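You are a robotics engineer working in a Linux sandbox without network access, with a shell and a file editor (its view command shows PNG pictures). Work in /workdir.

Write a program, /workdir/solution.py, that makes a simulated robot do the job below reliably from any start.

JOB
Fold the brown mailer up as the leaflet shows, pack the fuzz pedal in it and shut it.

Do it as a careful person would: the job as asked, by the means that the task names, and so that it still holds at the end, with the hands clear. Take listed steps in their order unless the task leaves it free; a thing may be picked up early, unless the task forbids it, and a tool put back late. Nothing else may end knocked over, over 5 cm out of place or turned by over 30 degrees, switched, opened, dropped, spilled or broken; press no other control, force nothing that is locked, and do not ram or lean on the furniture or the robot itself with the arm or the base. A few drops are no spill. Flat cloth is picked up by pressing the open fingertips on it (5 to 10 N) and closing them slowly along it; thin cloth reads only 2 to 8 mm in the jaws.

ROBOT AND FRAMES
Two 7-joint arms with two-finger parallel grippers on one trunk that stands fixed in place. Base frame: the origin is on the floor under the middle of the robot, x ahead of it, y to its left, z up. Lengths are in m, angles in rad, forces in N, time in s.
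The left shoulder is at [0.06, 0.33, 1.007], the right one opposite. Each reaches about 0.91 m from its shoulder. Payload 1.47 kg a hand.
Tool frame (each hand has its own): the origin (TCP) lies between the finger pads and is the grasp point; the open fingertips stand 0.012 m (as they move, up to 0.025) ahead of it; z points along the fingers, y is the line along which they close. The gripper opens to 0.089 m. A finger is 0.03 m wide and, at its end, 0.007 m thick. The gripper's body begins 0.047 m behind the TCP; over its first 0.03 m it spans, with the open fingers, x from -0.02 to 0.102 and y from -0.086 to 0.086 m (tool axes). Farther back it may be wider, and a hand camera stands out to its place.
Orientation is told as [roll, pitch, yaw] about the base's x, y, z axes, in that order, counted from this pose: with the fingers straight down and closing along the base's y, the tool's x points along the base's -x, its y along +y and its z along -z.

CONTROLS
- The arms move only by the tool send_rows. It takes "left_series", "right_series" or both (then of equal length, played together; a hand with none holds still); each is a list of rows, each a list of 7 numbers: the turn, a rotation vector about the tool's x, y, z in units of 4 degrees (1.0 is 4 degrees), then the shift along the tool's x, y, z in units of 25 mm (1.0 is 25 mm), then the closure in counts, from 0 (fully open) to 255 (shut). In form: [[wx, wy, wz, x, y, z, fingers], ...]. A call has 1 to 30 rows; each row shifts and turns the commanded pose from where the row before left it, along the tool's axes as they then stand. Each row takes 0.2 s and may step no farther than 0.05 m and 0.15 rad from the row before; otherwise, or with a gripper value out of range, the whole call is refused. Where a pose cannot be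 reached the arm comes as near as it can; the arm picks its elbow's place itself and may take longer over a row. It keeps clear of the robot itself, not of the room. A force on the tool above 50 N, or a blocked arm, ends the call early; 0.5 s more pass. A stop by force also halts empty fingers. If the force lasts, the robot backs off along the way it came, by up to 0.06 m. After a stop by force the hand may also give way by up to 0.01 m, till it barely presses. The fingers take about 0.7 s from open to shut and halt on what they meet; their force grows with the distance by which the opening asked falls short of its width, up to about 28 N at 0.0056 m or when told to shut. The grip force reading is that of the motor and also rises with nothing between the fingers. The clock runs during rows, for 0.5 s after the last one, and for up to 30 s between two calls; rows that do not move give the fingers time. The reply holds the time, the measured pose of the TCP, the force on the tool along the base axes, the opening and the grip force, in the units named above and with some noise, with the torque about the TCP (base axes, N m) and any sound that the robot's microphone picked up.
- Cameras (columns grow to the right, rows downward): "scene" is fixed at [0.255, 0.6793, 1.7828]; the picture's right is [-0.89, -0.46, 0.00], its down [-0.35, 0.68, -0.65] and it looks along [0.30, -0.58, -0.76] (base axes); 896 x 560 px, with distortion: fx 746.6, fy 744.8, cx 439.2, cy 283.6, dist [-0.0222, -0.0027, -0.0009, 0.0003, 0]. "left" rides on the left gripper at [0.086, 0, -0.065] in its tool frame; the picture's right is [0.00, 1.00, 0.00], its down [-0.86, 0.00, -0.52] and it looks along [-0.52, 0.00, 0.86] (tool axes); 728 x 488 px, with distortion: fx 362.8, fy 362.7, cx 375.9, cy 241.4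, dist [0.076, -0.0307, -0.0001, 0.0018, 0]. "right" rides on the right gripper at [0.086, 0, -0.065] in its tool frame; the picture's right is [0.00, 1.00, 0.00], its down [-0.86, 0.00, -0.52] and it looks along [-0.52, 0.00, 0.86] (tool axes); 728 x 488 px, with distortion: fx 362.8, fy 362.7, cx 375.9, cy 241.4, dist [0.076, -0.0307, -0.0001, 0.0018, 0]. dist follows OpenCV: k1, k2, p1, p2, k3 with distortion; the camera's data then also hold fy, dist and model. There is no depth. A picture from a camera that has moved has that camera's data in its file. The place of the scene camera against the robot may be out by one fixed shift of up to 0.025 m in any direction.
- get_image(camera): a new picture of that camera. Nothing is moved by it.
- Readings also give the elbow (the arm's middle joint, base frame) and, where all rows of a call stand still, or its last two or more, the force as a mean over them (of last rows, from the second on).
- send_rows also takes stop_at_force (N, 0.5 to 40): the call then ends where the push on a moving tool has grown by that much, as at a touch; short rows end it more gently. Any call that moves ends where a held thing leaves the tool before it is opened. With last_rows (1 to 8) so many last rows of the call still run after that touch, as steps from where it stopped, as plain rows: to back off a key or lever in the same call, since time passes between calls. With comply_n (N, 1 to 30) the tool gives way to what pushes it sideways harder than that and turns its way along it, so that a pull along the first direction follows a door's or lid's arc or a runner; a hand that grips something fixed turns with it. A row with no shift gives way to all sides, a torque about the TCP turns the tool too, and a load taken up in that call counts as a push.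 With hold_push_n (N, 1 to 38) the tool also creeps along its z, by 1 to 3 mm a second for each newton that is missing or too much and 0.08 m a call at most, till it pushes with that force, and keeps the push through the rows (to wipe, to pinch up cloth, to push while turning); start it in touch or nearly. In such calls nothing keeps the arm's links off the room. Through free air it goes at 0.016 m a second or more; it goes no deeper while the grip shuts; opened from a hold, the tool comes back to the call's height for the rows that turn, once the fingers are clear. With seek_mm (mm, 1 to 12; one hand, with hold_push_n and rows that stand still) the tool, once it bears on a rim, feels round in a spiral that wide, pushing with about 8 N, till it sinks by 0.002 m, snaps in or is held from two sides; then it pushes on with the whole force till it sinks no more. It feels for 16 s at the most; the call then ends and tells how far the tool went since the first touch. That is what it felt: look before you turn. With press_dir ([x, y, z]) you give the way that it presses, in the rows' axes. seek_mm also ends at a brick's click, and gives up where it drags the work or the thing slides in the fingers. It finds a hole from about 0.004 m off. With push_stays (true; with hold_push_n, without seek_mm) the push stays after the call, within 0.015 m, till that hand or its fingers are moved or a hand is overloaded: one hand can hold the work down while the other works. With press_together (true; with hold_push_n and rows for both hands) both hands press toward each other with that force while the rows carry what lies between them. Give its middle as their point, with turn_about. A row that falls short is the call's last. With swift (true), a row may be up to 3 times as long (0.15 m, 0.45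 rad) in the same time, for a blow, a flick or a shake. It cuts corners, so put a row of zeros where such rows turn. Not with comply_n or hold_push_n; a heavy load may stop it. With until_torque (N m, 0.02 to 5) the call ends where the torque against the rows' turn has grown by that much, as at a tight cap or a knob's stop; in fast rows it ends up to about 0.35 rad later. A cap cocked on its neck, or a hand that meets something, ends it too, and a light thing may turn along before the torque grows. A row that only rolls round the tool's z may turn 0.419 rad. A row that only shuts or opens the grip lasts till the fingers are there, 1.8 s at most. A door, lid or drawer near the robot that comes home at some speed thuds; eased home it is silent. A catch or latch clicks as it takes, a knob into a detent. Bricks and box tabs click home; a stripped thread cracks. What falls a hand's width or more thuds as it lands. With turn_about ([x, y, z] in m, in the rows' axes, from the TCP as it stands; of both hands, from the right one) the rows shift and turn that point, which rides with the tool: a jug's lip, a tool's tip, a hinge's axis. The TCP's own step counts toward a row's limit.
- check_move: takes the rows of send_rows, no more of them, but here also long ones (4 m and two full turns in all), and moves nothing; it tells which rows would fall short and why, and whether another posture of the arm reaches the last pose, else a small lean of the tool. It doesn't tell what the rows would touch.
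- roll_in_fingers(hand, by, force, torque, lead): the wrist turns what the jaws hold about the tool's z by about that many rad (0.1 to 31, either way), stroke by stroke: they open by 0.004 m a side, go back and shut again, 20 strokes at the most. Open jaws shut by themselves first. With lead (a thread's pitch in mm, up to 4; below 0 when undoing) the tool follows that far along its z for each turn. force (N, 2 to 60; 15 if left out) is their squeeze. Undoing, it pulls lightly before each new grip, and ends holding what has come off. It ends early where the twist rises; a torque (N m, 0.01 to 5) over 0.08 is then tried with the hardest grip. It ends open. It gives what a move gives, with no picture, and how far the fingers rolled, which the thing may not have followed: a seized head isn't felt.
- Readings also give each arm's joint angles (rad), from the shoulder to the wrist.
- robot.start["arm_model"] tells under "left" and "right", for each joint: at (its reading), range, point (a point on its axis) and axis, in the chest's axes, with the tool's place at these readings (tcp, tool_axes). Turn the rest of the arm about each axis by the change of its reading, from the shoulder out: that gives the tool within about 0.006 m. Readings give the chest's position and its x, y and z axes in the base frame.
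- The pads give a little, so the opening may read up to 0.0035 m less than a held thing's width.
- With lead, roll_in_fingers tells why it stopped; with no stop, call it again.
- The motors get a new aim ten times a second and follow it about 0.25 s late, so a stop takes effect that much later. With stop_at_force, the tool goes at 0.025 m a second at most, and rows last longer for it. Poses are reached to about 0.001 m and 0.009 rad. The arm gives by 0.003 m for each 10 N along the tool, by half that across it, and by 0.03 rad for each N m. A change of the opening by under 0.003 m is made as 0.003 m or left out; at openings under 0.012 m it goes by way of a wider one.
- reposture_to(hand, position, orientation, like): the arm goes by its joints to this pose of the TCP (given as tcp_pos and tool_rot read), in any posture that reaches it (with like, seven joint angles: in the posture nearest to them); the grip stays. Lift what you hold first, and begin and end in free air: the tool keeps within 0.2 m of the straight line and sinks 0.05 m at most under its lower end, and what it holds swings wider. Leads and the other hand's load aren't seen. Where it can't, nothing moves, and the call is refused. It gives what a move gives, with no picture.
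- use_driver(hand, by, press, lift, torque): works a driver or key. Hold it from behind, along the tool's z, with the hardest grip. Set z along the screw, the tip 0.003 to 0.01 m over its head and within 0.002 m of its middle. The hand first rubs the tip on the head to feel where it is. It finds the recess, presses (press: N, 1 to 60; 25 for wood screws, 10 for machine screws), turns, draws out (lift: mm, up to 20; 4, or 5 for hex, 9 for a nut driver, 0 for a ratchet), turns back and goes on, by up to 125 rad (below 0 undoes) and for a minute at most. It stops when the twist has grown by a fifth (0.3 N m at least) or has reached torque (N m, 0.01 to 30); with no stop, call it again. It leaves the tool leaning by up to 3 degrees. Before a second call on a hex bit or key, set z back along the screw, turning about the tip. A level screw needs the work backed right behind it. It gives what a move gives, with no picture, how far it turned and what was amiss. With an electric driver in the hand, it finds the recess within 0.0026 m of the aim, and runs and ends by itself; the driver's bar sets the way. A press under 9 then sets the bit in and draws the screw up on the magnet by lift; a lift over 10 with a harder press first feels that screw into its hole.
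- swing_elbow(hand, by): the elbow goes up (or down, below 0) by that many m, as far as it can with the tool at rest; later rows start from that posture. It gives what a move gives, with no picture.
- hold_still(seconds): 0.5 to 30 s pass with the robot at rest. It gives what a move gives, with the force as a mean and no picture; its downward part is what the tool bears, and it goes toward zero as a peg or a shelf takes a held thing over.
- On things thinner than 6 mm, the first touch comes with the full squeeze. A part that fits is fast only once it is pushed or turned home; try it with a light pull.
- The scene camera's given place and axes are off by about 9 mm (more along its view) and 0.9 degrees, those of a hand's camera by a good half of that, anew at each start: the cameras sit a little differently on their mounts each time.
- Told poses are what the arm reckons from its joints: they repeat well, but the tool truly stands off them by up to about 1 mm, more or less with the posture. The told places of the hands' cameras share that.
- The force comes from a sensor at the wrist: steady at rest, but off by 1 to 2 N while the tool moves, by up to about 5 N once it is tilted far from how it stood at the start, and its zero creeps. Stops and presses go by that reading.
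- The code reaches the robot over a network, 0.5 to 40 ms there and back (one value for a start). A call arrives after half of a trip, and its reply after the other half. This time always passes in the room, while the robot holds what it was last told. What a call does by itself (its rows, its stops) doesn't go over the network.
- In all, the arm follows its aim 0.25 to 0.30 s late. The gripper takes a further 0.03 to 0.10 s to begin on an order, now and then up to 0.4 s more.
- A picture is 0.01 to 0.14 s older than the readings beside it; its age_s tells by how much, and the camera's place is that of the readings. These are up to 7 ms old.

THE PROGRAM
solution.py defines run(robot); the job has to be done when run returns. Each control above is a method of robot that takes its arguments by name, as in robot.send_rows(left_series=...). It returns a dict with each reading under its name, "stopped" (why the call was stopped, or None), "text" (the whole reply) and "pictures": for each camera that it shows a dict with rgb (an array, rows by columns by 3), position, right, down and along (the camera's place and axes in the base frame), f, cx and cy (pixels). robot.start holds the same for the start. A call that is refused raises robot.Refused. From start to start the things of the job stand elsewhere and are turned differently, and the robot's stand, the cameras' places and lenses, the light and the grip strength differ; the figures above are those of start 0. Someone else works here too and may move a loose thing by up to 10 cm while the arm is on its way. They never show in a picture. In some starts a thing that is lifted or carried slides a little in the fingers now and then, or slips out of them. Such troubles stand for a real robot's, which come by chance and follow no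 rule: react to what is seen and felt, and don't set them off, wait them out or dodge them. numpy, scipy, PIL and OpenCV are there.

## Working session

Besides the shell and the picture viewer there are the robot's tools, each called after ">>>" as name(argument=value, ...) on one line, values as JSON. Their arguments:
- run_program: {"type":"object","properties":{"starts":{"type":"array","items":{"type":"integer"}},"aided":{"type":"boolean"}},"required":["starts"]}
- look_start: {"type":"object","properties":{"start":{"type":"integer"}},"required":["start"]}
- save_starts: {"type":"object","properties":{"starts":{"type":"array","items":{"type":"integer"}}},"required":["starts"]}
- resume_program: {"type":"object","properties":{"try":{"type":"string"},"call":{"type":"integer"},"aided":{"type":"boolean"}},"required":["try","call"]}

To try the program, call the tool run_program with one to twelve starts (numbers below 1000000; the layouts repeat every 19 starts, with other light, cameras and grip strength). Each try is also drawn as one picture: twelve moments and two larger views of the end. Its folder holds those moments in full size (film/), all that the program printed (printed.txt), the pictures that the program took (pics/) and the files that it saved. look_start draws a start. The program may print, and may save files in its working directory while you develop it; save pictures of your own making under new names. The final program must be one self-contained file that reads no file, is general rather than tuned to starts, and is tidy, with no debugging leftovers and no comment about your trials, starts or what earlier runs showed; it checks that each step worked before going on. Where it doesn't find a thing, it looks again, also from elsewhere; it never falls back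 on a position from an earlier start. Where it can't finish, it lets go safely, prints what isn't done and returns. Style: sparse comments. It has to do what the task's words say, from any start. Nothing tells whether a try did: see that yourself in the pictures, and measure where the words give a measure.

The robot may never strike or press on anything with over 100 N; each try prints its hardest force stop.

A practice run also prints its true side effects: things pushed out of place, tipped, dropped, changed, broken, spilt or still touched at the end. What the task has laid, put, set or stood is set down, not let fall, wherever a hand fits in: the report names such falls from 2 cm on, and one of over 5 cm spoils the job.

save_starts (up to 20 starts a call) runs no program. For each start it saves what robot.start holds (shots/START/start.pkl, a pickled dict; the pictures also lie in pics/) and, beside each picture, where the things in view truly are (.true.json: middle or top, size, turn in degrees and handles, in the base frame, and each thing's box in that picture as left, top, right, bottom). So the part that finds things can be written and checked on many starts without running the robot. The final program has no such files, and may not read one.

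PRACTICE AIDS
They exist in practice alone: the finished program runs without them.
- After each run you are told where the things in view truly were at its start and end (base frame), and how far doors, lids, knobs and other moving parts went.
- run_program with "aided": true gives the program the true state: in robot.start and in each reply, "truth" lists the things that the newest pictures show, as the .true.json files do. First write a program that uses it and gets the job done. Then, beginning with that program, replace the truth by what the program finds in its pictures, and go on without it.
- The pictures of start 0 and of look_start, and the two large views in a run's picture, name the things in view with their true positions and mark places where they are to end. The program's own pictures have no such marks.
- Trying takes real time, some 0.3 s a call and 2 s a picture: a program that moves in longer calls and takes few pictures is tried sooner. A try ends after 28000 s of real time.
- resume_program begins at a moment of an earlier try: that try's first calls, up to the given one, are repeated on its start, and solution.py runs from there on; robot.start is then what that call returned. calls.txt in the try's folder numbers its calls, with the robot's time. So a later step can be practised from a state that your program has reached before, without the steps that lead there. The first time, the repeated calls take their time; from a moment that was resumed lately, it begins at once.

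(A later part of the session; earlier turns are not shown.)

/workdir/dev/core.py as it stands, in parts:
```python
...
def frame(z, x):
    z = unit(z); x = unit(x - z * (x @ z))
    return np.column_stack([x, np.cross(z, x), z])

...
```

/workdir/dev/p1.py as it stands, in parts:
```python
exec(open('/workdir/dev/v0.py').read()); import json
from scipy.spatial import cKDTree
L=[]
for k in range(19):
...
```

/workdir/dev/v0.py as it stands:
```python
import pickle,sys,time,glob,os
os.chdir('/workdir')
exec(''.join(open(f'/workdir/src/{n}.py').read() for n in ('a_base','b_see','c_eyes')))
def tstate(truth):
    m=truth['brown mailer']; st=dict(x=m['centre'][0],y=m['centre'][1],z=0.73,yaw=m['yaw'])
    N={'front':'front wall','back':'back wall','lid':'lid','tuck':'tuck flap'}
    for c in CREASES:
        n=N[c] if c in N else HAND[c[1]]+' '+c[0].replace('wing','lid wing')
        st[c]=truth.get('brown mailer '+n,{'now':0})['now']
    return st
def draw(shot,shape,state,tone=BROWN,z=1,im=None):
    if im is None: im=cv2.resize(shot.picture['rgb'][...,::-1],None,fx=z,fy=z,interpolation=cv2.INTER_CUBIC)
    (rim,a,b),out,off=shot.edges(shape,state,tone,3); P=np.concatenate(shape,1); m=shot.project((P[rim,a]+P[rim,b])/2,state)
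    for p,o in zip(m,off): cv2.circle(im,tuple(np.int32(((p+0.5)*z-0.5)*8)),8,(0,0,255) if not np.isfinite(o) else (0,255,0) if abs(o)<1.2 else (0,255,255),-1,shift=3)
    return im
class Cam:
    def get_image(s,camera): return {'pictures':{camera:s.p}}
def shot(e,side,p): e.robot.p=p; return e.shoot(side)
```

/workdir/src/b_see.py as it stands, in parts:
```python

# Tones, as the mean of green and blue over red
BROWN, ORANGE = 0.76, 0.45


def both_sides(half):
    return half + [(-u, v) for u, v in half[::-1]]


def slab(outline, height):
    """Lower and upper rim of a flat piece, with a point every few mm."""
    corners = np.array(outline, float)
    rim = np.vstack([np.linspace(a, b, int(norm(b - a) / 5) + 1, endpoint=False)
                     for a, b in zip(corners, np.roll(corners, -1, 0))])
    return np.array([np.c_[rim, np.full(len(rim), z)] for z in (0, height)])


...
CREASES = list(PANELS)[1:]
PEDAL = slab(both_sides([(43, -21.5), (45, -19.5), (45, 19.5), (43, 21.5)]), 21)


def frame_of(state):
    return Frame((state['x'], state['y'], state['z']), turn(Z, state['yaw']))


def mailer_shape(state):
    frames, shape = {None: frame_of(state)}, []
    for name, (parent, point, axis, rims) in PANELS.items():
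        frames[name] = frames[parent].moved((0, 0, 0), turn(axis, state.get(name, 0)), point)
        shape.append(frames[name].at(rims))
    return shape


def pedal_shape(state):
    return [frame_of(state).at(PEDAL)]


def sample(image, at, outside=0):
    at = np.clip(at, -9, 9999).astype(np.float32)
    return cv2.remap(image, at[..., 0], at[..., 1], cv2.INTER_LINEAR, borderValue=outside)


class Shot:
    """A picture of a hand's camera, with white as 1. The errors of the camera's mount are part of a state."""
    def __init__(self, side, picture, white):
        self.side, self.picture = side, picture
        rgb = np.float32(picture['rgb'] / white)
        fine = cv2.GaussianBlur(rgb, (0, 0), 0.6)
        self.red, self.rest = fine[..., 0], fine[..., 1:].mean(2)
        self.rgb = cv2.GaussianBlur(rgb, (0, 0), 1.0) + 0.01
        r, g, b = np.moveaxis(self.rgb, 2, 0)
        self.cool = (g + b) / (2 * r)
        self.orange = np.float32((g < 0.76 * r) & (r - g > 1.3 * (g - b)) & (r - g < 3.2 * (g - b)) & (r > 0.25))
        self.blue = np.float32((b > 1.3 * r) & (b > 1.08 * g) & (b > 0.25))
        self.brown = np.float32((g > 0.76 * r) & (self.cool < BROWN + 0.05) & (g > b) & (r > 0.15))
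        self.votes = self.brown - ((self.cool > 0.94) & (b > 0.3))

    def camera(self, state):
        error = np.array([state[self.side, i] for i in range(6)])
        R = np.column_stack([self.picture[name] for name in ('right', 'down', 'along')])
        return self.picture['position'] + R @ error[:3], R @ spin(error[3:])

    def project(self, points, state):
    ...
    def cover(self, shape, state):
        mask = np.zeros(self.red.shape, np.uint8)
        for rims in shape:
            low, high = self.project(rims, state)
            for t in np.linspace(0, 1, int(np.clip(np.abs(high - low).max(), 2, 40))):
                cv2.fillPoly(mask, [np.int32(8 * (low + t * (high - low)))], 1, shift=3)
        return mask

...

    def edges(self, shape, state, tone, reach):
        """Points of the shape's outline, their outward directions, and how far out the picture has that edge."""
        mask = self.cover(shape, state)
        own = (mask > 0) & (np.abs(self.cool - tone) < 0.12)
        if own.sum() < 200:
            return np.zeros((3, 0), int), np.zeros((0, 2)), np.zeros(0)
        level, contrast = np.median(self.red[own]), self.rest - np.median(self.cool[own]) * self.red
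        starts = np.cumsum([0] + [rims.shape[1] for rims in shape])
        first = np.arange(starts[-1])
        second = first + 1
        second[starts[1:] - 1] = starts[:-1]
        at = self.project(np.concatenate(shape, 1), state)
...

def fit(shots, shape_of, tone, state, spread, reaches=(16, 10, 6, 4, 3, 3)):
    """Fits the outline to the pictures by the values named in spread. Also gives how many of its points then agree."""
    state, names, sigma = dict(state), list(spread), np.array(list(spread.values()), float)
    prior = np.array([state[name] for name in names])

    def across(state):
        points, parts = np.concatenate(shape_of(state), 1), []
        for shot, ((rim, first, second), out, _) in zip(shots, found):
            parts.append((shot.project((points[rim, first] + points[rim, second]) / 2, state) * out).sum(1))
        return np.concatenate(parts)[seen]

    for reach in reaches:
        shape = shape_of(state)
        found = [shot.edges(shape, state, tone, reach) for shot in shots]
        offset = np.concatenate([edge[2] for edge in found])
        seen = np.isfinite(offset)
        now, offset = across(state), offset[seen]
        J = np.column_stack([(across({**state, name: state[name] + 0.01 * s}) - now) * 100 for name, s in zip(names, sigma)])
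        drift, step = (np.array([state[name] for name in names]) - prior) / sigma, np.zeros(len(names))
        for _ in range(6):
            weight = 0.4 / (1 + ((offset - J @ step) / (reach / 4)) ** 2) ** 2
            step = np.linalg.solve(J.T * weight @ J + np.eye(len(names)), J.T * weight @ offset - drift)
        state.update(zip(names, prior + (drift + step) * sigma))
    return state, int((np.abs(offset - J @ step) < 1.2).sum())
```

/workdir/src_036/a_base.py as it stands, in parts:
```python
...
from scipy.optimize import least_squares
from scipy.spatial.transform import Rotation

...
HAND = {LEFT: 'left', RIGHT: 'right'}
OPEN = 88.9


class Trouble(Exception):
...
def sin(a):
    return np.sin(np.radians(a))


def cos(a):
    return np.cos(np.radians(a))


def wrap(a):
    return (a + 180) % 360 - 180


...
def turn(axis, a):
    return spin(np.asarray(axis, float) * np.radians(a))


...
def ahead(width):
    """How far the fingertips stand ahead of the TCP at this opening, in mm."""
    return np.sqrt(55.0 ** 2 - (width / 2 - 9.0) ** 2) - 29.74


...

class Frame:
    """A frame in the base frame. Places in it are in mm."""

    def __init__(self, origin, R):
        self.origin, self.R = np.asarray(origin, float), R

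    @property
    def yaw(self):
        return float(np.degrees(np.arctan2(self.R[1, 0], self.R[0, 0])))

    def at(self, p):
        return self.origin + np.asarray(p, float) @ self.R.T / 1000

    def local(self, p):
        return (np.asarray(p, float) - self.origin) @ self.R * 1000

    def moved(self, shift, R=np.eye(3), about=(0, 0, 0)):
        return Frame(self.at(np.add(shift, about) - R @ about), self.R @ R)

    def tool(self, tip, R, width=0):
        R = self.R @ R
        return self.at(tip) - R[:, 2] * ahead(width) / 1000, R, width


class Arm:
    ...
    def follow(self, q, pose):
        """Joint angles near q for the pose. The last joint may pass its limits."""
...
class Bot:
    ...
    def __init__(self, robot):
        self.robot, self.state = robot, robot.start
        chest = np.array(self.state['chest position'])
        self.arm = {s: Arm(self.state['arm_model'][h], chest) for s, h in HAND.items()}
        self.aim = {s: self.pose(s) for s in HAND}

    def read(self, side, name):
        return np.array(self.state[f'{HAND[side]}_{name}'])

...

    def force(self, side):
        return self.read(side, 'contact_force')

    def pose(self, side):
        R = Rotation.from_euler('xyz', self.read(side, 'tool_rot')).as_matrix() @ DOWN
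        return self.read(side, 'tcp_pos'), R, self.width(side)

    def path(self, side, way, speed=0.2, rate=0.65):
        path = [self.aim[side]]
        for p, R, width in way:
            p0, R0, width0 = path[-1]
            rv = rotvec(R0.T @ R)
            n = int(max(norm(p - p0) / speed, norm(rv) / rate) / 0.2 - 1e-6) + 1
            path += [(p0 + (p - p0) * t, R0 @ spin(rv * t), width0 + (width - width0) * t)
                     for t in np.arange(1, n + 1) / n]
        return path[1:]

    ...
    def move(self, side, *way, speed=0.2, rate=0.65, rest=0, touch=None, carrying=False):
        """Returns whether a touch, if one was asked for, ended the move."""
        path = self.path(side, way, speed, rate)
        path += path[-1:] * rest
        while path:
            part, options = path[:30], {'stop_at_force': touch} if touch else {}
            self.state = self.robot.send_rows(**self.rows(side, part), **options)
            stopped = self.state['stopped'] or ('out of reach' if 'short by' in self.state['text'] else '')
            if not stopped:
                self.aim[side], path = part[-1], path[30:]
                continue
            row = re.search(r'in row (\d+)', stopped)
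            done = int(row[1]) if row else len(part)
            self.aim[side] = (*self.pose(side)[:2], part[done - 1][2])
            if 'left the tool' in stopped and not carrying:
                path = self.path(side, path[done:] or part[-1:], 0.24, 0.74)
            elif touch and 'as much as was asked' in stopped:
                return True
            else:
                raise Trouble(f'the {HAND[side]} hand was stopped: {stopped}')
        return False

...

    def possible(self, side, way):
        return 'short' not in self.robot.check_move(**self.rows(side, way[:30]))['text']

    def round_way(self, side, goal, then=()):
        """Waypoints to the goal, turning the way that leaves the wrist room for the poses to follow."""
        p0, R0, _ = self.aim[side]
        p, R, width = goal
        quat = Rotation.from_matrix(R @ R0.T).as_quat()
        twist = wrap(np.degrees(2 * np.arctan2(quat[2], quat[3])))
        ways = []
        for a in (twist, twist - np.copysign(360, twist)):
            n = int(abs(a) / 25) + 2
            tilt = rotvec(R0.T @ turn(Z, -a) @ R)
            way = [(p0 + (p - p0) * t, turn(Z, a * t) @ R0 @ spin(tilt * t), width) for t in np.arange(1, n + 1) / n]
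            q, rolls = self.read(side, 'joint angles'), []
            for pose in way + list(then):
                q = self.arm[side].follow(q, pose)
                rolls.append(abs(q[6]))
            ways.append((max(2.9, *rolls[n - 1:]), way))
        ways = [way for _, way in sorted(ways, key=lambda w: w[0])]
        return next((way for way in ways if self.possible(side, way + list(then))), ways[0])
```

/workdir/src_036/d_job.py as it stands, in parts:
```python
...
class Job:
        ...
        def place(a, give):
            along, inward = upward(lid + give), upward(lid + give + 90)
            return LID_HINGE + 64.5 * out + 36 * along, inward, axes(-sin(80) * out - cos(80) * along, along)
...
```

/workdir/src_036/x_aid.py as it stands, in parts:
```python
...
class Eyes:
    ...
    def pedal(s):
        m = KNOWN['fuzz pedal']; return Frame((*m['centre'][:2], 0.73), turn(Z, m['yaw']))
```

View /workdir/dbg/a.png

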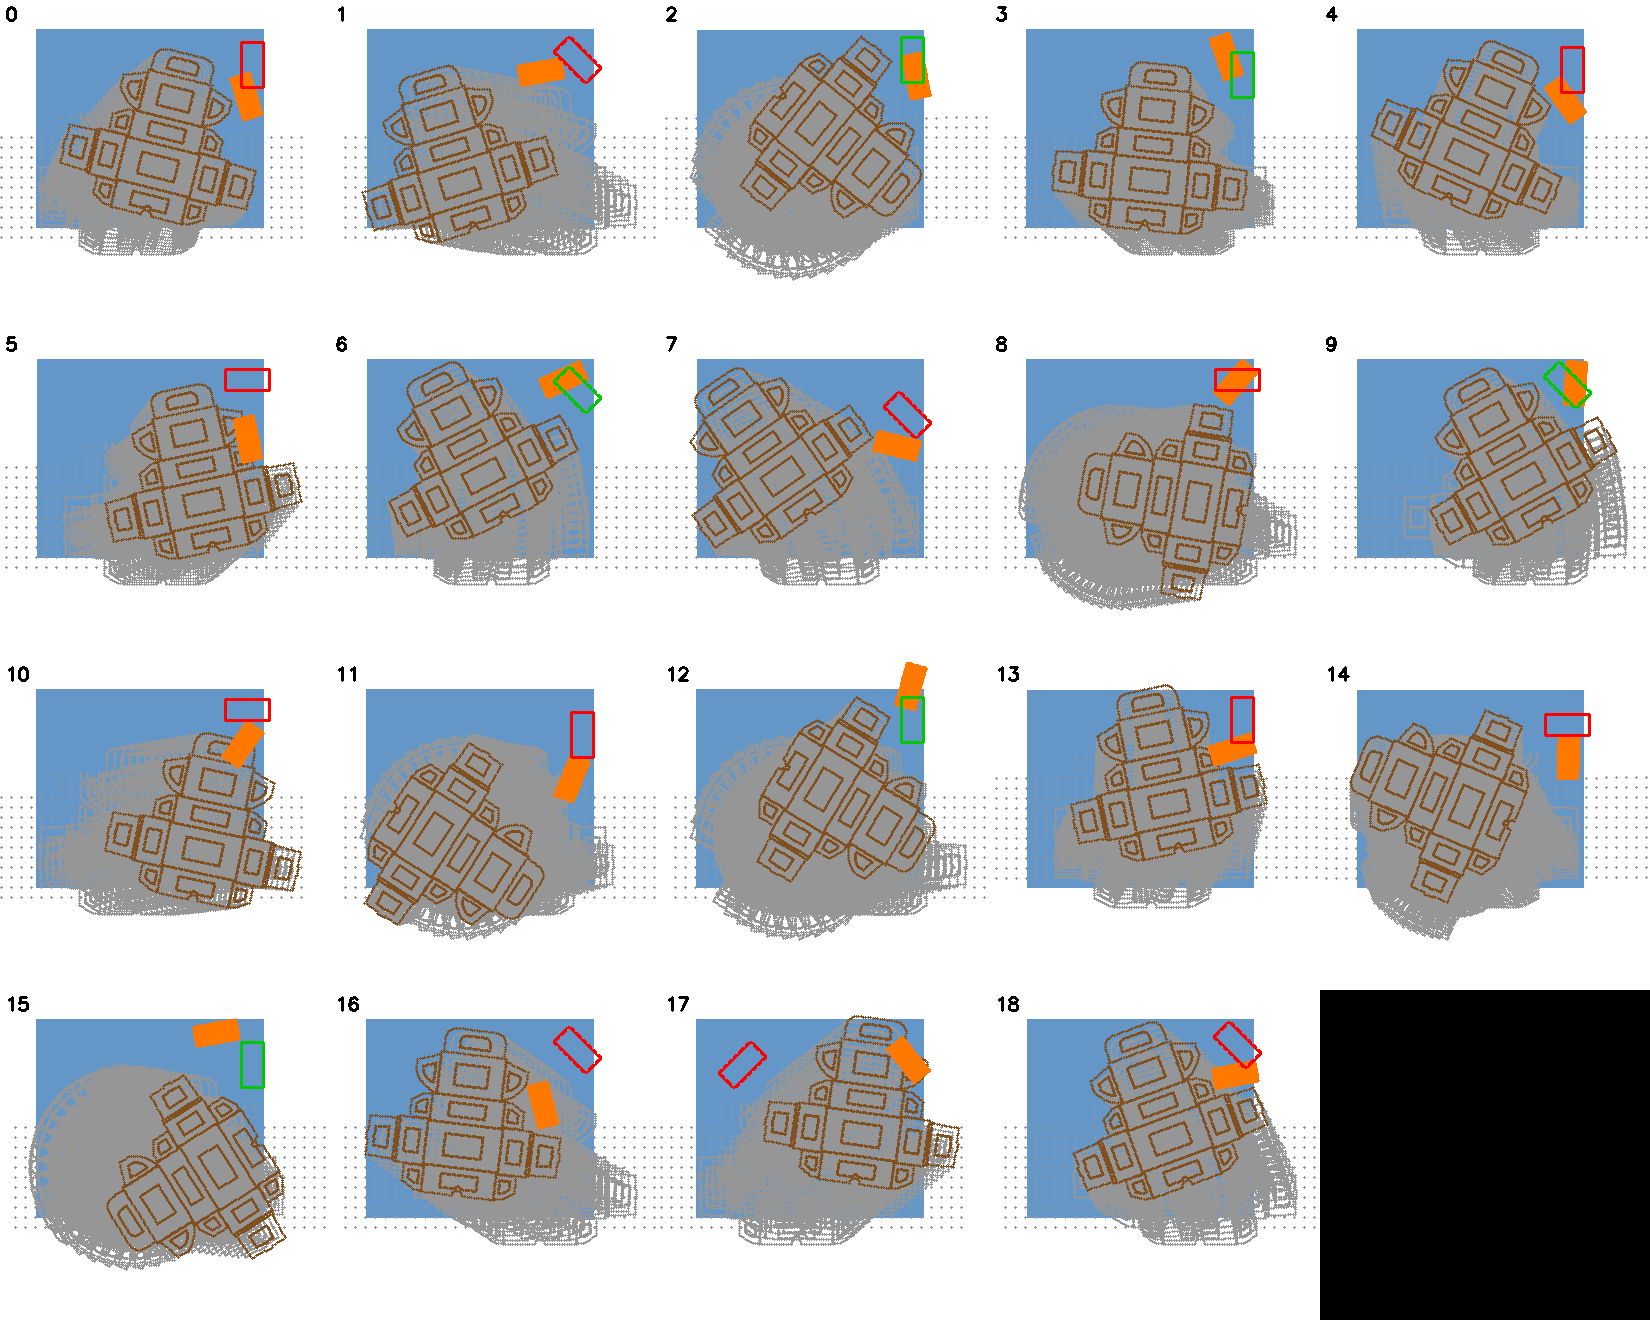

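```bash
cd /workdir; python - <<'E'
import json,pickle,numpy as np
for k in (0,3,8,12,15):
    s=pickle.load(open(f'shots/{k}/start.pkl','rb')); print(k,[(np.round(s[h+'_tcp_pos'],2).tolist(),np.round(s[h+'_joint angles'],1).tolist()) for h in('left','right')])
print(s['arm_model']['right']['range'], s['arm_model']['right']['point'], s['arm_model']['right']['tcp'])
for r in ('033_start0','036_start0','037_start15','037_start12'):
    Q=json.load(open(f'runs/{r}/q.json')); print(r)
    for n,h,p,rot,q in Q[::max(1,len(Q)//9)]+Q[-1:]: print('  ',n,h[0],np.round(p,2).tolist(),np.round(rot,1).tolist(),np.round(q,1).tolist())
E
cut -c1-900 runs/037_start15/printed.txt
```

```text
0 [([0.45, 0.1, 1.0], [0.5, -0.1, 0.0, 2.0, 0.0, 1.2, -2.6]), ([0.45, -0.28, 1.04], [1.1, -0.5, -0.8, 2.1, -0.4, 1.4, -2.7])]
3 [([0.45, 0.24, 1.01], [1.3, -0.5, -0.9, 2.2, -0.4, 1.3, -2.6]), ([0.46, -0.66, 0.99], [-0.6, 0.1, -0.1, 1.8, 0.0, 1.2, 2.5])]
8 [([0.55, 0.31, 1.02], [1.9, -0.7, -1.4, 1.8, -0.7, 1.5, -2.6]), ([0.45, -0.11, 1.05], [0.6, -0.1, -0.1, 1.9, -0.0, 1.3, -2.6])]
12 [([0.37, 0.28, 1.08], [1.1, -0.8, -0.6, 2.2, -0.4, 1.6, -2.5]), ([0.48, -0.11, 1.02], [0.4, -0.0, 0.1, 1.9, 0.0, 1.2, -2.7])]
15 [([0.54, 0.19, 0.99], [2.1, -0.6, -1.6, 1.8, -0.6, 1.3, -2.4]), ([0.57, -0.29, 0.97], [2.0, -0.8, -1.6, 1.8, -0.8, 1.4, -2.5])]
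[[-3.05433, 3.05433], [-2.02458, 2.05949], [-3.05433, 3.05433], [-0.05236, 3.15905], [-3.05433, 3.05433], [-1.65806, 3.10669], [-3.05433, 3.05433]] [[0.06, -0.33, 0.0], [0.06, -0.33, 0.0], [0.1449, -0.5116, 0.2137], [0.1924, -0.4892, 0.2138], [0.5076, -0.3345, 0.2085], [0.5076, -0.3345, 0.2085], [0.5699, -0.2908, 0.1115]] [0.5699, -0.2906, -0.0383]
033_start0
   2 l [0.36, 0.17, 0.79] [-0.9, -0.0, 0.0] [1.5, -1.2, -1.9, 2.8, -0.7, 0.4, -2.9]
   11 l [0.46, 0.1, 0.76] [-0.9, 0.0, 0.0] [2.0, -1.3, -2.0, 2.4, -0.9, 0.3, -2.6]
   21 l [0.37, 0.09, 0.84] [0.3, -0.4, -1.7] [1.5, -0.3, -0.9, 2.9, 0.3, -0.0, 1.8]
   30 r [0.42, -0.14, 0.8] [0.9, -0.0, -0.0] [1.8, -1.2, -1.9, 2.6, -0.7, 0.4, -2.8]
   39 r [0.44, -0.25, 0.8] [0.6, -0.0, -0.0] [1.6, -1.0, -1.7, 2.5, -0.7, 0.7, -2.8]
   48 r [0.43, -0.05, 0.84] [0.0, -0.2, 0.0] [2.6, -0.3, -1.9, 2.3, -0.8, 0.7, -1.9]
   58 r [0.45, -0.18, 0.92] [0.0, -0.0, -2.9] [1.3, -0.2, -0.9, 2.3, -0.2, 1.0, 0.3]
   67 r [0.4, -0.02, 0.78] [-0.0, -0.4, 1.6] [1.3, 0.3, -0.6, 2.4, 1.2, 0.5, 1.2]
   76 l [0.42, 0.09, 0.85] [0.0, -0.2, 0.0] [2.2, -1.1, -1.4, 2.4, -1.3, 1.3, -1.6]
   85 l [0.45, 0.22, 0.92] [0.0, 0.0, 0.8] [1.9, -1.1, -1.3, 2.2, -1.0, 1.5, -1.3]
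   91 l [0.45, 0.22, 0.93] [-0.0, -0.0, 0.0] [1.9, -1.2, -1.2, 2.2, -1.1, 1.6, -2.0]
036_start0
   2 l [0.45, 0.22, 0.93] [0.0, 0.0, -2.4] [1.5, -0.4, -1.2, 2.3, -0.4, 1.0, 1.4]
   9 l [0.54, 0.16, 0.88] [1.6, -1.4, -3.1] [1.9, -1.5, -1.9, 2.1, 0.2, 0.8, 1.0]
   19 l [0.53, 0.13, 0.8] [1.4, 0.8, 2.9] [2.0, -1.8, -1.9, 2.0, -0.3, 0.8, -1.0]
   26 l [0.45, 0.22, 0.93] [-0.0, -0.0, 2.0] [1.6, -0.6, -1.2, 2.3, -0.6, 1.1, -0.4]
   36 l [0.4, 0.09, 0.86] [0.0, -0.4, -1.6] [1.5, -0.2, -1.0, 2.6, 0.5, 0.5, 1.7]
   43 r [0.5, -0.07, 0.82] [-1.3, 1.0, -2.8] [2.0, -1.8, -1.9, 2.2, -0.4, 0.6, -1.1]
   50 l [0.4, 0.09, 0.86] [0.0, -0.4, -1.6] [1.5, -0.2, -1.0, 2.6, 0.4, 0.5, 1.7]
   60 l [0.44, 0.11, 0.81] [0.0, -0.3, -1.6] [1.3, 0.2, -0.8, 2.4, 0.7, 0.6, 1.5]
   67 r [0.4, 0.0, 0.83] [-0.4, -0.2, 1.6] [1.6, 0.1, -0.8, 2.6, -0.0, 0.1, 2.4]
   74 l [0.44, 0.12, 0.89] [0.0, -0.2, -1.6] [1.3, -0.1, -0.9, 2.4, 0.2, 0.7, 1.9]
   81 r [0.45, -0.18, 0.92] [0.0, -0.0, 1.6] [1.0, -0.1, -0.6, 2.3, -0.1, 1.0, 2.0]
037_start15
   1 l [0.38, 0.24, 1.15] [0.0, -0.0, 0.0] [1.5, -0.7, -0.7, 1.9, -0.5, 1.8, -2.3]
   2 r [0.38, -0.08, 1.15] [0.0, 0.0, 0.0] [2.0, -0.5, -1.0, 1.7, -0.4, 1.7, -2.1]
   5 r [0.42, -0.33, 1.0] [0.0, -0.0, 0.0] [1.5, -1.1, -1.0, 2.3, -0.8, 1.6, -2.4]
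   6 l [0.46, -0.02, 1.0] [-0.0, -0.0, -0.0] [1.7, 0.4, -1.2, 1.7, 0.4, 1.3, -2.7]
   8 l [0.51, -0.07, 1.0] [-0.0, -0.0, 1.6] [1.5, 0.8, -1.3, 1.3, 0.7, 1.5, -1.2]
   10 l [0.56, -0.02, 1.0] [-0.0, 0.0, 3.1] [1.4, 0.9, -1.4, 1.3, 0.9, 1.6, 0.1]
   12 l [0.51, 0.03, 1.0] [0.0, -0.0, -1.6] [1.6, 1.1, -1.8, 1.6, 1.1, 1.7, 1.5]
   14 l [0.42, 0.38, 1.0] [0.0, -0.0, -1.6] [1.6, 0.9, -2.1, 2.3, 0.7, 1.5, 0.8]
   15 r [0.46, -0.02, 1.0] [0.0, 0.0, 0.0] [2.6, -0.6, -1.6, 1.8, -0.6, 1.4, -2.0]
   17 r [0.51, 0.03, 1.0] [-0.0, -0.0, -1.6] [3.0, -0.6, -2.0, 1.5, -0.6, 1.4, -0.5]
   19 r [0.56, -0.02, 1.0] [0.0, 0.0, -3.1] [3.0, -0.6, -2.1, 1.4, -0.5, 1.4, 0.9]
   21 r [0.51, -0.07, 1.0] [0.0, 0.0, 1.6] [2.7, -0.3, -2.1, 1.8, -0.2, 1.2, 2.3]
   23 r [0.74, -0.06, 0.86] [-0.4, -0.1, 1.8] [3.0, -0.9, -2.3, 1.4, -0.9, 0.8, 2.3]
   23 r [0.74, -0.06, 0.86] [-0.4, -0.1, 1.8] [3.0, -0.9, -2.3, 1.4, -0.9, 0.8, 2.3]
037_start12
   1 l [0.38, 0.24, 1.15] [0.0, 0.0, 0.0] [1.2, -0.6, -0.6, 1.9, -0.3, 1.7, -2.5]
   2 r [0.38, -0.08, 1.15] [0.0, -0.0, 0.0] [0.5, -0.2, 0.2, 1.7, 0.0, 1.6, -2.5]
   5 r [0.42, -0.33, 1.0] [0.0, 0.0, 0.0] [0.3, -0.4, -0.3, 2.3, -0.1, 1.2, -3.0]
   6 l [0.47, 0.14, 1.0] [0.0, 0.0, 0.0] [1.3, -0.1, -0.8, 2.0, -0.1, 1.2, -2.6]
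   8 l [0.52, 0.09, 1.0] [0.0, -0.0, 1.6] [1.3, 0.2, -0.9, 1.8, 0.2, 1.2, -1.2]
   10 l [0.57, 0.14, 1.0] [-0.0, -0.0, 3.1] [1.3, 0.4, -1.1, 1.6, 0.4, 1.3, 0.1]
   12 l [0.52, 0.19, 1.0] [-0.0, -0.0, -1.6] [1.7, 0.5, -1.7, 1.9, 0.6, 1.3, 1.4]
   14 l [0.42, 0.38, 1.0] [0.0, -0.0, -1.6] [1.9, 0.6, -2.3, 2.3, 0.5, 1.3, 1.0]
   15 r [0.47, 0.14, 1.0] [0.0, -0.0, 0.0] [0.7, 0.6, 0.2, 1.2, -0.1, 1.4, -2.2]
   17 r [0.51, 0.18, 1.0] [0.0, 0.0, -1.3] [0.9, 1.0, -0.0, 0.4, 0.0, 1.7, -1.0]
   17 r [0.51, 0.18, 1.0] [0.0, 0.0, -1.3] [0.9, 1.0, -0.0, 0.4, 0.0, 1.7, -1.0]
pedal lean 0 right hand would fall short: row 2, 3 (row 2: joint 1 at its end (1 is at the shoulder); short by 0.122 m and 0.07 rad; no clear posture reaches the l
pedal lean 8 right hand would fall short: row 2, 3 (row 2: joint 1 at its end (1 is at the shoulder); short by 0.061 m and 0.035 rad; no clear posture reaches the 
pedal lean 16 right hand would fall short: row 3 (row 3: joint 1 at its end (1 is at the shoulder); short by 0.041 m and 0.0 rad; another posture of the arm reaches
pedal lean 24 ok
1-24 -: [1]@522,-43,732/32,P790,-40,745/100/0 {right hand would fall short: row 2 (row 2: joint 1 at its end (1 is at the shoulder); short by 0.122 m and 0.07 rad; no clear posture reaches the last pose from here; it does with the tool turned by [0.087, -0.524, 0.0] rad about the base axes)} {right hand would fall short: row 3, 4, 5, 6, 7, 8, 9, 10, 11, 12, 13, 14, 15, 16 (row 3: joint 1, 7 at its end (1 is at the shoulder); short by 0.016 m and 0.314 rad; no clear posture reaches the last pose from here; it does with the tool turned by [} {right hand would fall short: row 2 (row 2: joint 1 at its end (1 is at the shoulder); short by 0.061 m and 0.035 rad; no clear posture reaches the last pose from here; it does with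 the tool turned by [0.087, -0.524, -0.017] rad about the base axes)} {right hand would fall short: row 3, 4, 5, 6, 7, 8, 9, 10, 11, 12, 13, 14, 15, 16 (row 3: joint 1, 7 at
```

```bash
cd /workdir
python - <<'E'
s=open('src/a_base.py').read()
s=s.replace("from scipy.spatial.transform import Rotation","from scipy.spatial import cKDTree\nfrom scipy.spatial.transform import Rotation")
s=s.replace("OPEN = 88.9\n","OPEN = 88.9\nEASY_POSTURE = (1.1, -0.5, -0.8, 2.1, -0.35, 1.37)\n")
s=s.replace('''class Frame:
    """A frame in the base frame. Places in it are in mm."""
''','''def plane(xs, ys, z):
    return np.stack(np.broadcast_arrays(xs[:, None], ys[None], z), -1)


class Frame:
    """A frame in the base frame. Places in it are in mm."""
''')
s=s.replace('''    def tool(self, tip, R, width=0):
        R = self.R @ R''','''    def toward(self, other, share):
        return Frame(self.origin + share * (other.origin - self.origin), self.R @ turn(Z, share * wrap(other.yaw - self.yaw)))

    def tool(self, tip, R, width=0):
        R = self.R @ R''')
s=s.replace('''        self.aim = {s: self.pose(s) for s in HAND}
''','''        self.aim = {s: self.pose(s) for s in HAND}
        self.clicks = 0
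''')
s=s.replace('''    def force(self, side):
        return self.read(side, 'contact_force')

''','')
s=s.replace('''    def path(self, side, way,''','''    def tip(self, side):
        p, R, width = self.pose(side)
        return p + R[:, 2] * ahead(width) / 1000

    def path(self, side, way,''')
s=s.replace('''            stopped = self.state['stopped'] or''','''            self.clicks += 'click' in self.state['text']
            stopped = self.state['stopped'] or''')
s=s.replace('''    def possible(self, side, way):''','''    def reposture(self, side, position, turned):
        """Goes there in an easy posture, fingers down, the camera turned inward and round by so many degrees."""
        self.state = self.robot.reposture_to(
            hand=HAND[side], position=list(position), orientation=[0, 0, float(np.radians(wrap(-side * turned)))],
            like=[*EASY_POSTURE, float(np.radians(turned - 155))])
        self.aim[side] = (*self.pose(side)[:2], self.aim[side][2])

    def possible(self, side, way):''')
s=s.replace('''        """Waypoints to the goal, turning the way that leaves the wrist room for the poses to follow."""''','''        """Waypoints to the goal, turning the way that leaves the wrist room for the poses to follow; or None."""''')
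s=s.replace('''        return next((way for way in ways if self.possible(side, way + list(then))), ways[0])
''','''        return next((way for way in ways if self.possible(side, way + list(then))), None)

    def travel(self, side, goal, *way, then=(), rest=0):
        first = self.round_way(side, goal, [*way, *then])
        if not first:
            raise Trouble(f'the {HAND[side]} hand has no way to its work')
        self.move(side, *first, *way, rest=rest)
''')
open('src/a_base.py','w').write(s)

s=open('src/b_see.py').read()
s=s.replace('''

# Tones, as the mean of green and blue over red
BROWN, ORANGE = 0.76, 0.45
''','')
s=s.replace("PEDAL = slab(both_sides([(43, -21.5), (45, -19.5), (45, 19.5), (43, 21.5)]), 21)\n","PEDAL = slab(both_sides([(43, -21.5), (45, -19.5), (45, 19.5), (43, 21.5)]), 21).reshape(-1, 3)\nPEDAL_ON_ITS_SIDE = PEDAL * (1, 21 / 43, 43 / 21)\nCARD_TONE = 0.76\n")
s=s.replace('''def pedal_shape(state):
    return [frame_of(state).at(PEDAL)]


''','')
s=s.replace("self.cool < BROWN + 0.05","self.cool < CARD_TONE + 0.05").replace("def edges(self, shape, state, tone, reach)","def edges(self, shape, state, reach)").replace("self.cool - tone","self.cool - CARD_TONE")
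s=s.replace("def fit(shots, shape_of, tone, state, spread, reaches=(16, 10, 6, 4, 3, 3)):","def fit(shots, state, spread):").replace("for reach in reaches:","for reach in (16, 10, 6, 4, 3, 3):").replace("shape_of(state)","mailer_shape(state)").replace("shot.edges(shape, state, tone, reach)","shot.edges(shape, state, reach)").replace("Fits the outline to","Fits the mailer's outline to")
s=s.replace("self.cool","self.tone")
open('src/b_see.py','w').write(s)
E
cat > src/c_eyes.py <<'E'


MOUNTS = {(side, i): 0.005 if i < 3 else 0.01 for side in HAND for i in range(6)}
PLACE = {'x': 0.01, 'y': 0.01, 'yaw': 3}


class Eyes:
    """Keeps what is known of the mailer (its place and the angles of its creases), the pedal and the table."""

    def __init__(self, robot):
        self.robot, self.white, self.calibrated = robot, {}, False
        # The table's height starts as a guess: it is fitted to the pictures and then felt.
        self.state = {'x': 0.55, 'y': 0.05, 'z': 0.73, 'yaw': 0, **dict.fromkeys([*CREASES, *MOUNTS], 0)}
        self.pedal = self.mat = self.edge = None

    def shoot(self, side):
        picture = self.robot.get_image(camera=HAND[side])['pictures'][HAND[side]]
        if side not in self.white:
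            rgb = cv2.GaussianBlur(np.float32(picture['rgb']), (0, 0), 1.0)
            self.white[side] = np.median(rgb[rgb.min(2) >= np.percentile(rgb.min(2), 93)], 0)
        return Shot(side, picture, self.white[side])

    def from_above(self, shots, name, grid):
        return np.array([sample(getattr(shot, name), shot.project(grid, self.state)) for shot in shots])

    def search(self, shots, radius):
        """The likeliest places of the mailer, folded as it is, within this radius of where it was."""
        shape = mailer_shape({**self.state, 'x': 0, 'y': 0, 'yaw': 0})
        points = np.concatenate([0.8 * rims[1] + 0.2 * rims[1].mean(0) for rims in shape])[::8]
        votes = [cv2.GaussianBlur(shot.votes, (0, 0), 3) for shot in shots]

        def ranked(x, y, yaws, radius, step):
            steps = np.arange(-radius, radius + step / 2, step)
            spots, rows = plane(x + steps, y + steps, 0).reshape(-1, 3), []
            for yaw in yaws:
                cloud = spots[:, None] + points @ turn(Z, yaw).T
                score = sum(sample(v, shot.project(cloud, self.state)).sum(1) for shot, v in zip(shots, votes))
                rows.append((score.max(), *spots[score.argmax(), :2], yaw))
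            return sorted(rows, reverse=True)

        rough = ranked(self.state['x'], self.state['y'], range(0, 360, 10), radius, 0.02)[:6]
        fine = [ranked(x, y, yaw + np.arange(-6, 7, 3), 0.02, 0.005)[0] for _, x, y, yaw in rough]
        return [{**self.state, 'x': x, 'y': y, 'yaw': wrap(yaw)} for _, x, y, yaw in fine]

    def settle(self, shots, state, doubt, spread):
        for name in doubt:
            def score(angle):
                shape = mailer_shape({**state, name: angle})
                return sum((shot.cover(shape, state) * shot.votes).sum() for shot in shots) - 3 * abs(angle - state[name])
            state = {**state, name: max([state[name], *range(-60 if name == 'lid' else 0, 121, 6)], key=score)}
        state, agree = fit(shots, state, {**PLACE, **spread, **dict.fromkeys(doubt, 8)})
        conflict = np.mean([shot.conflict(mailer_shape(state), state) for shot in shots])
        return agree / len(shots) * max(0, 1 - 4 * conflict), state

    def find_mailer(self, shots, doubt=(), radius=0.14):
        """Updates the state, the creases in doubt from scratch. Returns whether the pictures bear it out."""
        spread = {name: 3 if self.state[name] else 0.5 for name in CREASES}
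        if not self.calibrated:
            self.state.update(dict.fromkeys(MOUNTS, 0))
            spread.update(MOUNTS, z=0.0002 if self.mat else 0.02)
        fits = [self.settle(shots, self.state, doubt, spread)] if self.mat else []
        if not fits or fits[0][0] < 0.05 * np.mean([shot.brown.sum() for shot in shots]) ** 0.68:
            fits += [self.settle(shots, state, doubt, spread) for state in self.search(shots, radius)]
        quality, state = max(fits, key=lambda f: f[0])
        if quality > 25:
            self.state.update({name: value for name, value in state.items() if self.state[name] or name not in CREASES or name in doubt})
        return quality > 25

    def calibrate(self, shots):
        """Finds the errors of the cameras' mounts from views of the blank from several sides."""
        state, agree = fit(shots, self.state, {**PLACE, **MOUNTS})
        self.calibrated = max(shot.conflict(mailer_shape(state), state) for shot in shots) < 0.06 and agree > 60 * len(shots)
        if self.calibrated:
            self.state.update(state)
            self.find_edge(shots)

    def find_mat(self, shots):
        xs, ys = (self.state[name] + np.arange(-0.6, 0.6, 0.002) for name in 'xy')
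        grid = plane(xs, ys, self.state['z'])
        blue = cv2.morphologyEx(np.uint8(self.from_above(shots, 'blue', grid).max(0) > 0.5), cv2.MORPH_OPEN, np.ones((5, 5)))
        both = blue.copy()
        for rims in mailer_shape(self.state):
            cv2.fillPoly(both, [np.int32((rims[0, :, 1::-1] - (ys[0], xs[0])) / 0.002)], 1)
        labels = cv2.connectedComponents(cv2.dilate(both, np.ones((5, 5))))[1]
        spots = grid[(labels == labels[300, 300]) & (blue > 0), :2]
        if len(spots) > 10000:
            self.mat = np.percentile(spots, [0.1, 99.9], axis=0).tolist()
        return self.mat and self.find_edge(shots)

    def find_edge(self, shots):
        """The table's near edge is where the pale strip in front of the mat ends."""
        (front, right), (_, left) = self.mat
        xs = front + 0.01 - np.arange(0, 0.1, 0.0005)
        rgb = self.from_above(shots, 'rgb', plane(xs, np.arange(right, left, 0.004), self.state['z'] - 0.002))
        seen = (rgb.max(3) > 0).sum((0, 2))
        pale = ((rgb.min(3) > 0.55) & (rgb.min(3) > 0.88 * rgb.max(3))).sum((0, 2)) / (seen + 10)
        end = np.argmax((pale < pale[:60].max() / 2) & (np.arange(len(xs)) > pale[:60].argmax()))
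        if pale[:60].max() > 0.1 and end and seen[end:end + 6].min() > 20:
            self.edge = float(xs[end])
        return self.edge

    def find_pedal(self, shots):
        """Fits the pedal's body to the extents of an orange blob. Returns whether it was seen."""
        (front, right), (back, left) = self.mat
        table = self.state['z']
        grid = plane(np.arange(front - 0.08, back + 0.12, 0.0015), np.arange(right - 0.08, left + 0.08, 0.0015), table + 0.02)
        around = np.array([(cos(a), sin(a), 0) for a in range(0, 360, 10)]).T

        def misfit(place, body, eye, extents):
            rays = Frame((*place[:2], table), turn(Z, place[2])).at(body) - eye
            return 1000 * (((eye + rays * (table + 0.02 - eye[2]) / rays[:, 2:]) @ around).max(0) - extents)

        fits = []
        for shot, orange in zip(shots, self.from_above(shots, 'orange', grid)):
            mask = cv2.morphologyEx(np.uint8(orange > 0.5), cv2.MORPH_OPEN, np.ones((2, 2)))
            count, labels = cv2.connectedComponents(cv2.morphologyEx(mask, cv2.MORPH_CLOSE, np.ones((5, 5))))
            for label in np.flatnonzero(np.bincount(labels.ravel(), minlength=count) > 500)[1:]:
                blob, eye = grid[labels == label], shot.camera(self.state)[0]
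                (x, y), (a, b), yaw = cv2.minAreaRect(np.float32(blob[:, :2]))
                for body, handicap in ((PEDAL, 0), (PEDAL_ON_ITS_SIDE, 1)):
                    found = least_squares(misfit, (x, y, yaw + 90 * (b > a)), x_scale=(0.001, 0.001, 1), loss='soft_l1',
                                          args=(body, eye, (blob @ around).max(0)))
                    fits.append((np.abs(found.fun).mean() + handicap, *found.x))
        error, x, y, yaw = min(fits, default=[np.inf] * 4)
        if error < 4:
            self.pedal = Frame((x, y, table), turn(Z, yaw))
        return error < 4
E
sed -i 's/^def draw(shot,shape,state,tone=BROWN,z=1,im=None)/def draw(shot,shape,state,z=1,im=None)/; s/shot.edges(shape,state,tone,3)/shot.edges(shape,state,3)/' dev/v0.py
cat > dev/v1.py <<'E'
exec(open('/workdir/dev/v0.py').read()); ims=[]
for k in (2,5,8,15,17):
    d=pickle.load(open(f'runs/037_start{k}/survey.pkl','rb')); e=Eyes(Cam()); shots=[shot(e,s,p) for t,s,_,p in d['shots']]; st=tstate(d['truth']); P=d['truth']['fuzz pedal']
    err=lambda:(np.round([(e.state[a]-st[a])*1000 for a in 'xyz'],1),round(float(wrap(e.state['yaw']-st['yaw'])),2))
    perr=lambda:(np.round((e.pedal.origin-P['centre'])[:2]*1000,1).tolist(),round(wrap(2*(e.pedal.yaw-P['yaw']))/2,1))
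    t=time.time(); ok=e.find_mailer(shots[:2],radius=0.3); print(k,ok,err(),e.find_mat(shots[:2]),e.find_pedal(shots[:2]),perr(),'%.1fs'%(time.time()-t))
    e.state['z']=0.73; e.calibrate([shots[i] for i in (3,4,5,7,8,9)]); print('   ',e.calibrated,err(),e.edge,[(perr() if e.find_pedal([s]) else None) for s in shots[6:]])
    print('   ',[(round(e.settle([s],e.state,(),{})[0]),round(0.05*s.brown.sum()**0.68)) for s in shots])
E
python dev/v1.py
```

```text
2 True (array([ 5. , -1.9, -0.9]), 0.24) 0.30051630844066757 True ([7.5, -0.0], 1.1) 1.7s
    True (array([0.7, 0. , 0. ]), 0.26) 0.29651630844066756 [([2.8, 2.2], 0.1), ([2.4, 0.7], 1.3), None, None, ([1.1, 2.3], -0.2)]
    [(305, 75), (303, 70), (280, 118), (266, 124), (269, 113), (276, 116), (263, 121), (263, 119), (257, 111), (261, 127), (159, 123)]
5 True (array([ 1.5, -0.2, -0.5]), -0.08) 0.3450155203528539 True ([5.2, 1.1], 1.7) 1.7s
    True (array([-0.2, -0.4,  0. ]), 0.0) 0.34551552035285393 [([3.9, 0.4], 1.6), ([2.7, -0.5], 0.8), ([1.6, 1.4], -0.2), ([2.2, 1.6], 0.4), ([-0.7, 1.8], 0.2)]
    [(224, 71), (233, 66), (243, 112), (232, 115), (204, 107), (207, 110), (240, 112), (210, 113), (190, 108), (236, 113), (135, 154)]
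8 True (array([ 2.8, -4.2, -2.9]), 0.12) 0.395281639739264 True ([5.7, -3.2], 0.2) 1.6s
    True (array([-0.5,  0.4,  0. ]), 0.09) 0.396281639739264 [([1.0, 0.8], -0.4), ([0.9, 0.4], 0.4), None, None, ([0.6, 1.9], 1.3)]
    [(274, 67), (254, 64), (259, 106), (257, 110), (225, 109), (210, 105), (262, 109), (205, 107), (231, 112), (254, 113), (115, 83)]
15 True (array([-1. ,  0.3,  5.9]), 0.0) 0.38852826550065445 True ([0.8, 2.9], 0.1) 1.6s
    True (array([-0.9,  0.1,  0. ]), -0.07) 0.39352826550065445 [([0.7, 2.8], 0.1), ([0.0, 2.9], -0.4), None, ([-2.3, 2.3], -2.4), ([-0.8, 1.9], 0.0)]
    [(212, 75), (206, 72), (185, 124), (208, 116), (201, 108), (163, 112), (203, 125), (173, 113), (227, 108), (212, 117), (51, 85)]
17 True (array([-3. , -1.9,  1.3]), 0.29) 0.3405337423942735 True ([1.2, 0.1], 0.6) 1.7s
    True (array([-0.9,  0. ,  0. ]), 0.36) 0.3445337423942734 [([2.1, 1.5], 0.9), ([2.6, -0.5], 0.1), None, ([3.6, 2.3], -0.4), ([2.3, 2.5], -0.9)]
    [(197, 62), (232, 61), (241, 100), (233, 114), (178, 111), (189, 110), (238, 96), (192, 108), (180, 110), (238, 113), (106, 132)]
```

```bash
cd /workdir; python - <<'E'
s=open('src/c_eyes.py').read()
s=s.replace("cv2.MORPH_OPEN, np.ones((2, 2))","cv2.MORPH_OPEN, np.ones((3, 3))")
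s=s.replace("fits[0][0] < 0.05 * np.mean([shot.brown.sum() for shot in shots]) ** 0.68:","fits[0][0] < 0.35:")
s=s.replace("return agree / len(shots) * max(0, 1 - 4 * conflict), state","return agree * max(0, 1 - 4 * conflict), state")
s=s.replace("quality > 25","quality > 0.2").replace("agree > 60 * len(shots)","agree > 0.4")
open('src/c_eyes.py','w').write(s)
s=open('src/b_see.py').read()
s=s.replace("""    return state, int((np.abs(offset - J @ step) < 1.2).sum())""","""    return state, (np.abs(offset - J @ step) < 1.2).sum() / (len(seen) + 30)""").replace("Also gives how many of its points then agree","Also gives the share of it that then agrees")
open('src/b_see.py','w').write(s)
E
sed -i 's/\[(round(e.settle(\[s\],e.state,(),{})\[0\]),round(0.05\*s.brown.sum()\*\*0.68)) for s in shots\]/np.round([e.settle([s],e.state,(),{})[0] for s in shots],2)/' dev/v1.py; python dev/v1.py | grep -v '^[0-9]'
cat > dev/v7.py <<'E'
exec(open('/workdir/dev/v0.py').read()); ims=[]
D=[pickle.load(open(f,'rb')) for f in sorted(glob.glob('runs/03[56]_start0/see*.pkl'))]
e=Eyes(Cam()); e.mat=[[0.37,-0.23],[0.77,0.22]]
for d in D:
    d['shots']=[shot(e,s,p) for s,_,p in d['pics']]; d['st']=tstate(d['truth'])
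    for s in HAND:
        for n in ('front ear','back ear','outer wall','wall top','inner wall'): d['st'][n,s]=90
for d in D[1:3]:
    st,a=fit(d['shots'],{**e.state,**d['st']},MOUNTS); e.state.update({k:st[k] for k in MOUNTS}); print(a)
e.calibrated=True; rng=np.random.default_rng(0)
for d in D:
  for wrong in ({}, {'lid':0,'tuck':20,('wing',1):50,('wing',-1):50}):
    e.state.update(d['st']); e.state['x']+=0.004; e.state['y']-=0.005; e.state['yaw']+=2; e.state.update(wrong)
    doubt=['lid','tuck',('wing',1),('wing',-1)]; t=time.time()
    q,st=e.settle(d['shots'],e.state,doubt,{name: 3 if e.state[name] else 0.5 for name in CREASES})
    print('%.2f %.1fs'%(q,time.time()-t),np.round([(st[a]-d['st'][a])*1000 for a in 'xy']+[st['yaw']-d['st']['yaw']],1),[(round(d['st'][k]),round(st[k])) for k in ['front','back']+doubt], e.find_pedal(d['shots']) and e.pedal.origin.round(3))
E
python dev/v7.py
```

```text
    True (array([0.7, 0. , 0. ]), 0.26) 0.29651630844066756 [([1.3, 0.7], 0.1), ([0.9, -0.6], 0.4), None, None, ([-0.5, 0.8], -0.2)]
    [0.9  0.9  0.88 0.88 0.88 0.88 0.88 0.88 0.88 0.87 0.71]
    True (array([-0.1, -0.4,  0. ]), 0.13) 0.34549938533206004 [([2.7, -1.1], 2.1), ([1.0, -1.3], -0.0), ([-0.0, -0.2], -0.1), ([0.6, 0.3], 0.0), ([-1.8, 1.5], -3.6)]
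    [0.68 0.7  0.73 0.77 0.72 0.67 0.73 0.68 0.66 0.78 0.56]
    True (array([-0.5,  0.4,  0. ]), 0.09) 0.396281639739264 [([-0.5, -0.7], -0.4), ([-0.7, -1.2], 0.5), None, None, ([-1.2, -0.2], 2.1)]
    [0.82 0.77 0.84 0.77 0.74 0.72 0.85 0.71 0.79 0.77 0.67]
    True (array([-0.9,  0.1,  0. ]), -0.07) 0.39352826550065445 [([-0.8, 1.3], 0.1), ([-1.5, 1.3], -0.4), None, ([-3.9, 0.8], -2.5), ([-2.4, 0.3], 0.0)]
    [0.64 0.61 0.62 0.68 0.69 0.56 0.67 0.59 0.77 0.69 0.5 ]
    True (array([-0.9,  0. ,  0. ]), 0.36) 0.3445337423942734 [([1.1, -0.1], 0.8), ([1.2, -1.6], -0.2), None, ([2.0, 0.8], -0.4), ([0.7, 0.7], -1.4)]
    [0.66 0.71 0.73 0.77 0.7  0.64 0.72 0.64 0.69 0.78 0.6 ]
0.6007677543186181
0.7113970588235294
0.65 0.5s [ 0.5 -0.3  0.3] [(90, 90), (88, 88), (-43, -44), (-2, -2), (0, 1), (1, 0)] [ 0.634 -0.2    0.73 ]
0.52 0.5s [ 0.5 -0.5  0.2] [(90, 90), (88, 88), (-43, -48), (-2, 16), (0, 20), (1, 75)] [ 0.634 -0.2    0.73 ]
0.65 0.6s [ 0.4 -0.5  0.2] [(90, 90), (89, 90), (-43, -43), (-2, -3), (0, 1), (1, 1)] [0.44  0.021 0.73 ]
0.52 0.5s [ 0.4 -0.6  0.2] [(90, 90), (89, 89), (-43, -48), (-2, 16), (0, 21), (1, 7)] [0.44  0.021 0.73 ]
0.73 0.6s [ 0.2  0.3 -0.1] [(90, 90), (89, 90), (-43, -44), (53, 53), (0, 0), (1, 2)] [0.439 0.016 0.73 ]
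0.72 0.6s [ 0.2  0.3 -0.1] [(90, 90), (89, 90), (-43, -43), (53, 53), (0, 0), (1, 2)] [0.439 0.016 0.73 ]
0.84 0.6s [-0.6  0.3 -0.1] [(90, 90), (90, 90), (-41, -40), (53, 53), (0, -1), (95, 65)] [0.439 0.016 0.73 ]
0.58 0.5s [-0.6  0.5 -0.1] [(90, 90), (90, 89), (-41, -39), (53, 48), (0, 0), (95, 58)] [0.439 0.016 0.73 ]
0.75 0.5s [ 0.7 -0.4  0.4] [(90, 91), (90, 89), (-40, -38), (53, 53), (96, 95), (95, 97)] [0.438 0.022 0.73 ]
0.59 0.5s [ 0.7 -0.5  0.3] [(90, 91), (90, 88), (-40, -36), (53, 46), (96, 66), (95, 98)] [0.438 0.022 0.73 ]
0.89 0.5s [ 0.3 -1.2  0.6] [(89, 90), (91, 90), (92, 83), (88, 90), (96, 96), (95, 40)] False
0.91 0.6s [ 0.3 -1.   0.6] [(89, 90), (91, 90), (92, 122), (88, 35), (96, 81), (95, 50)] False
```

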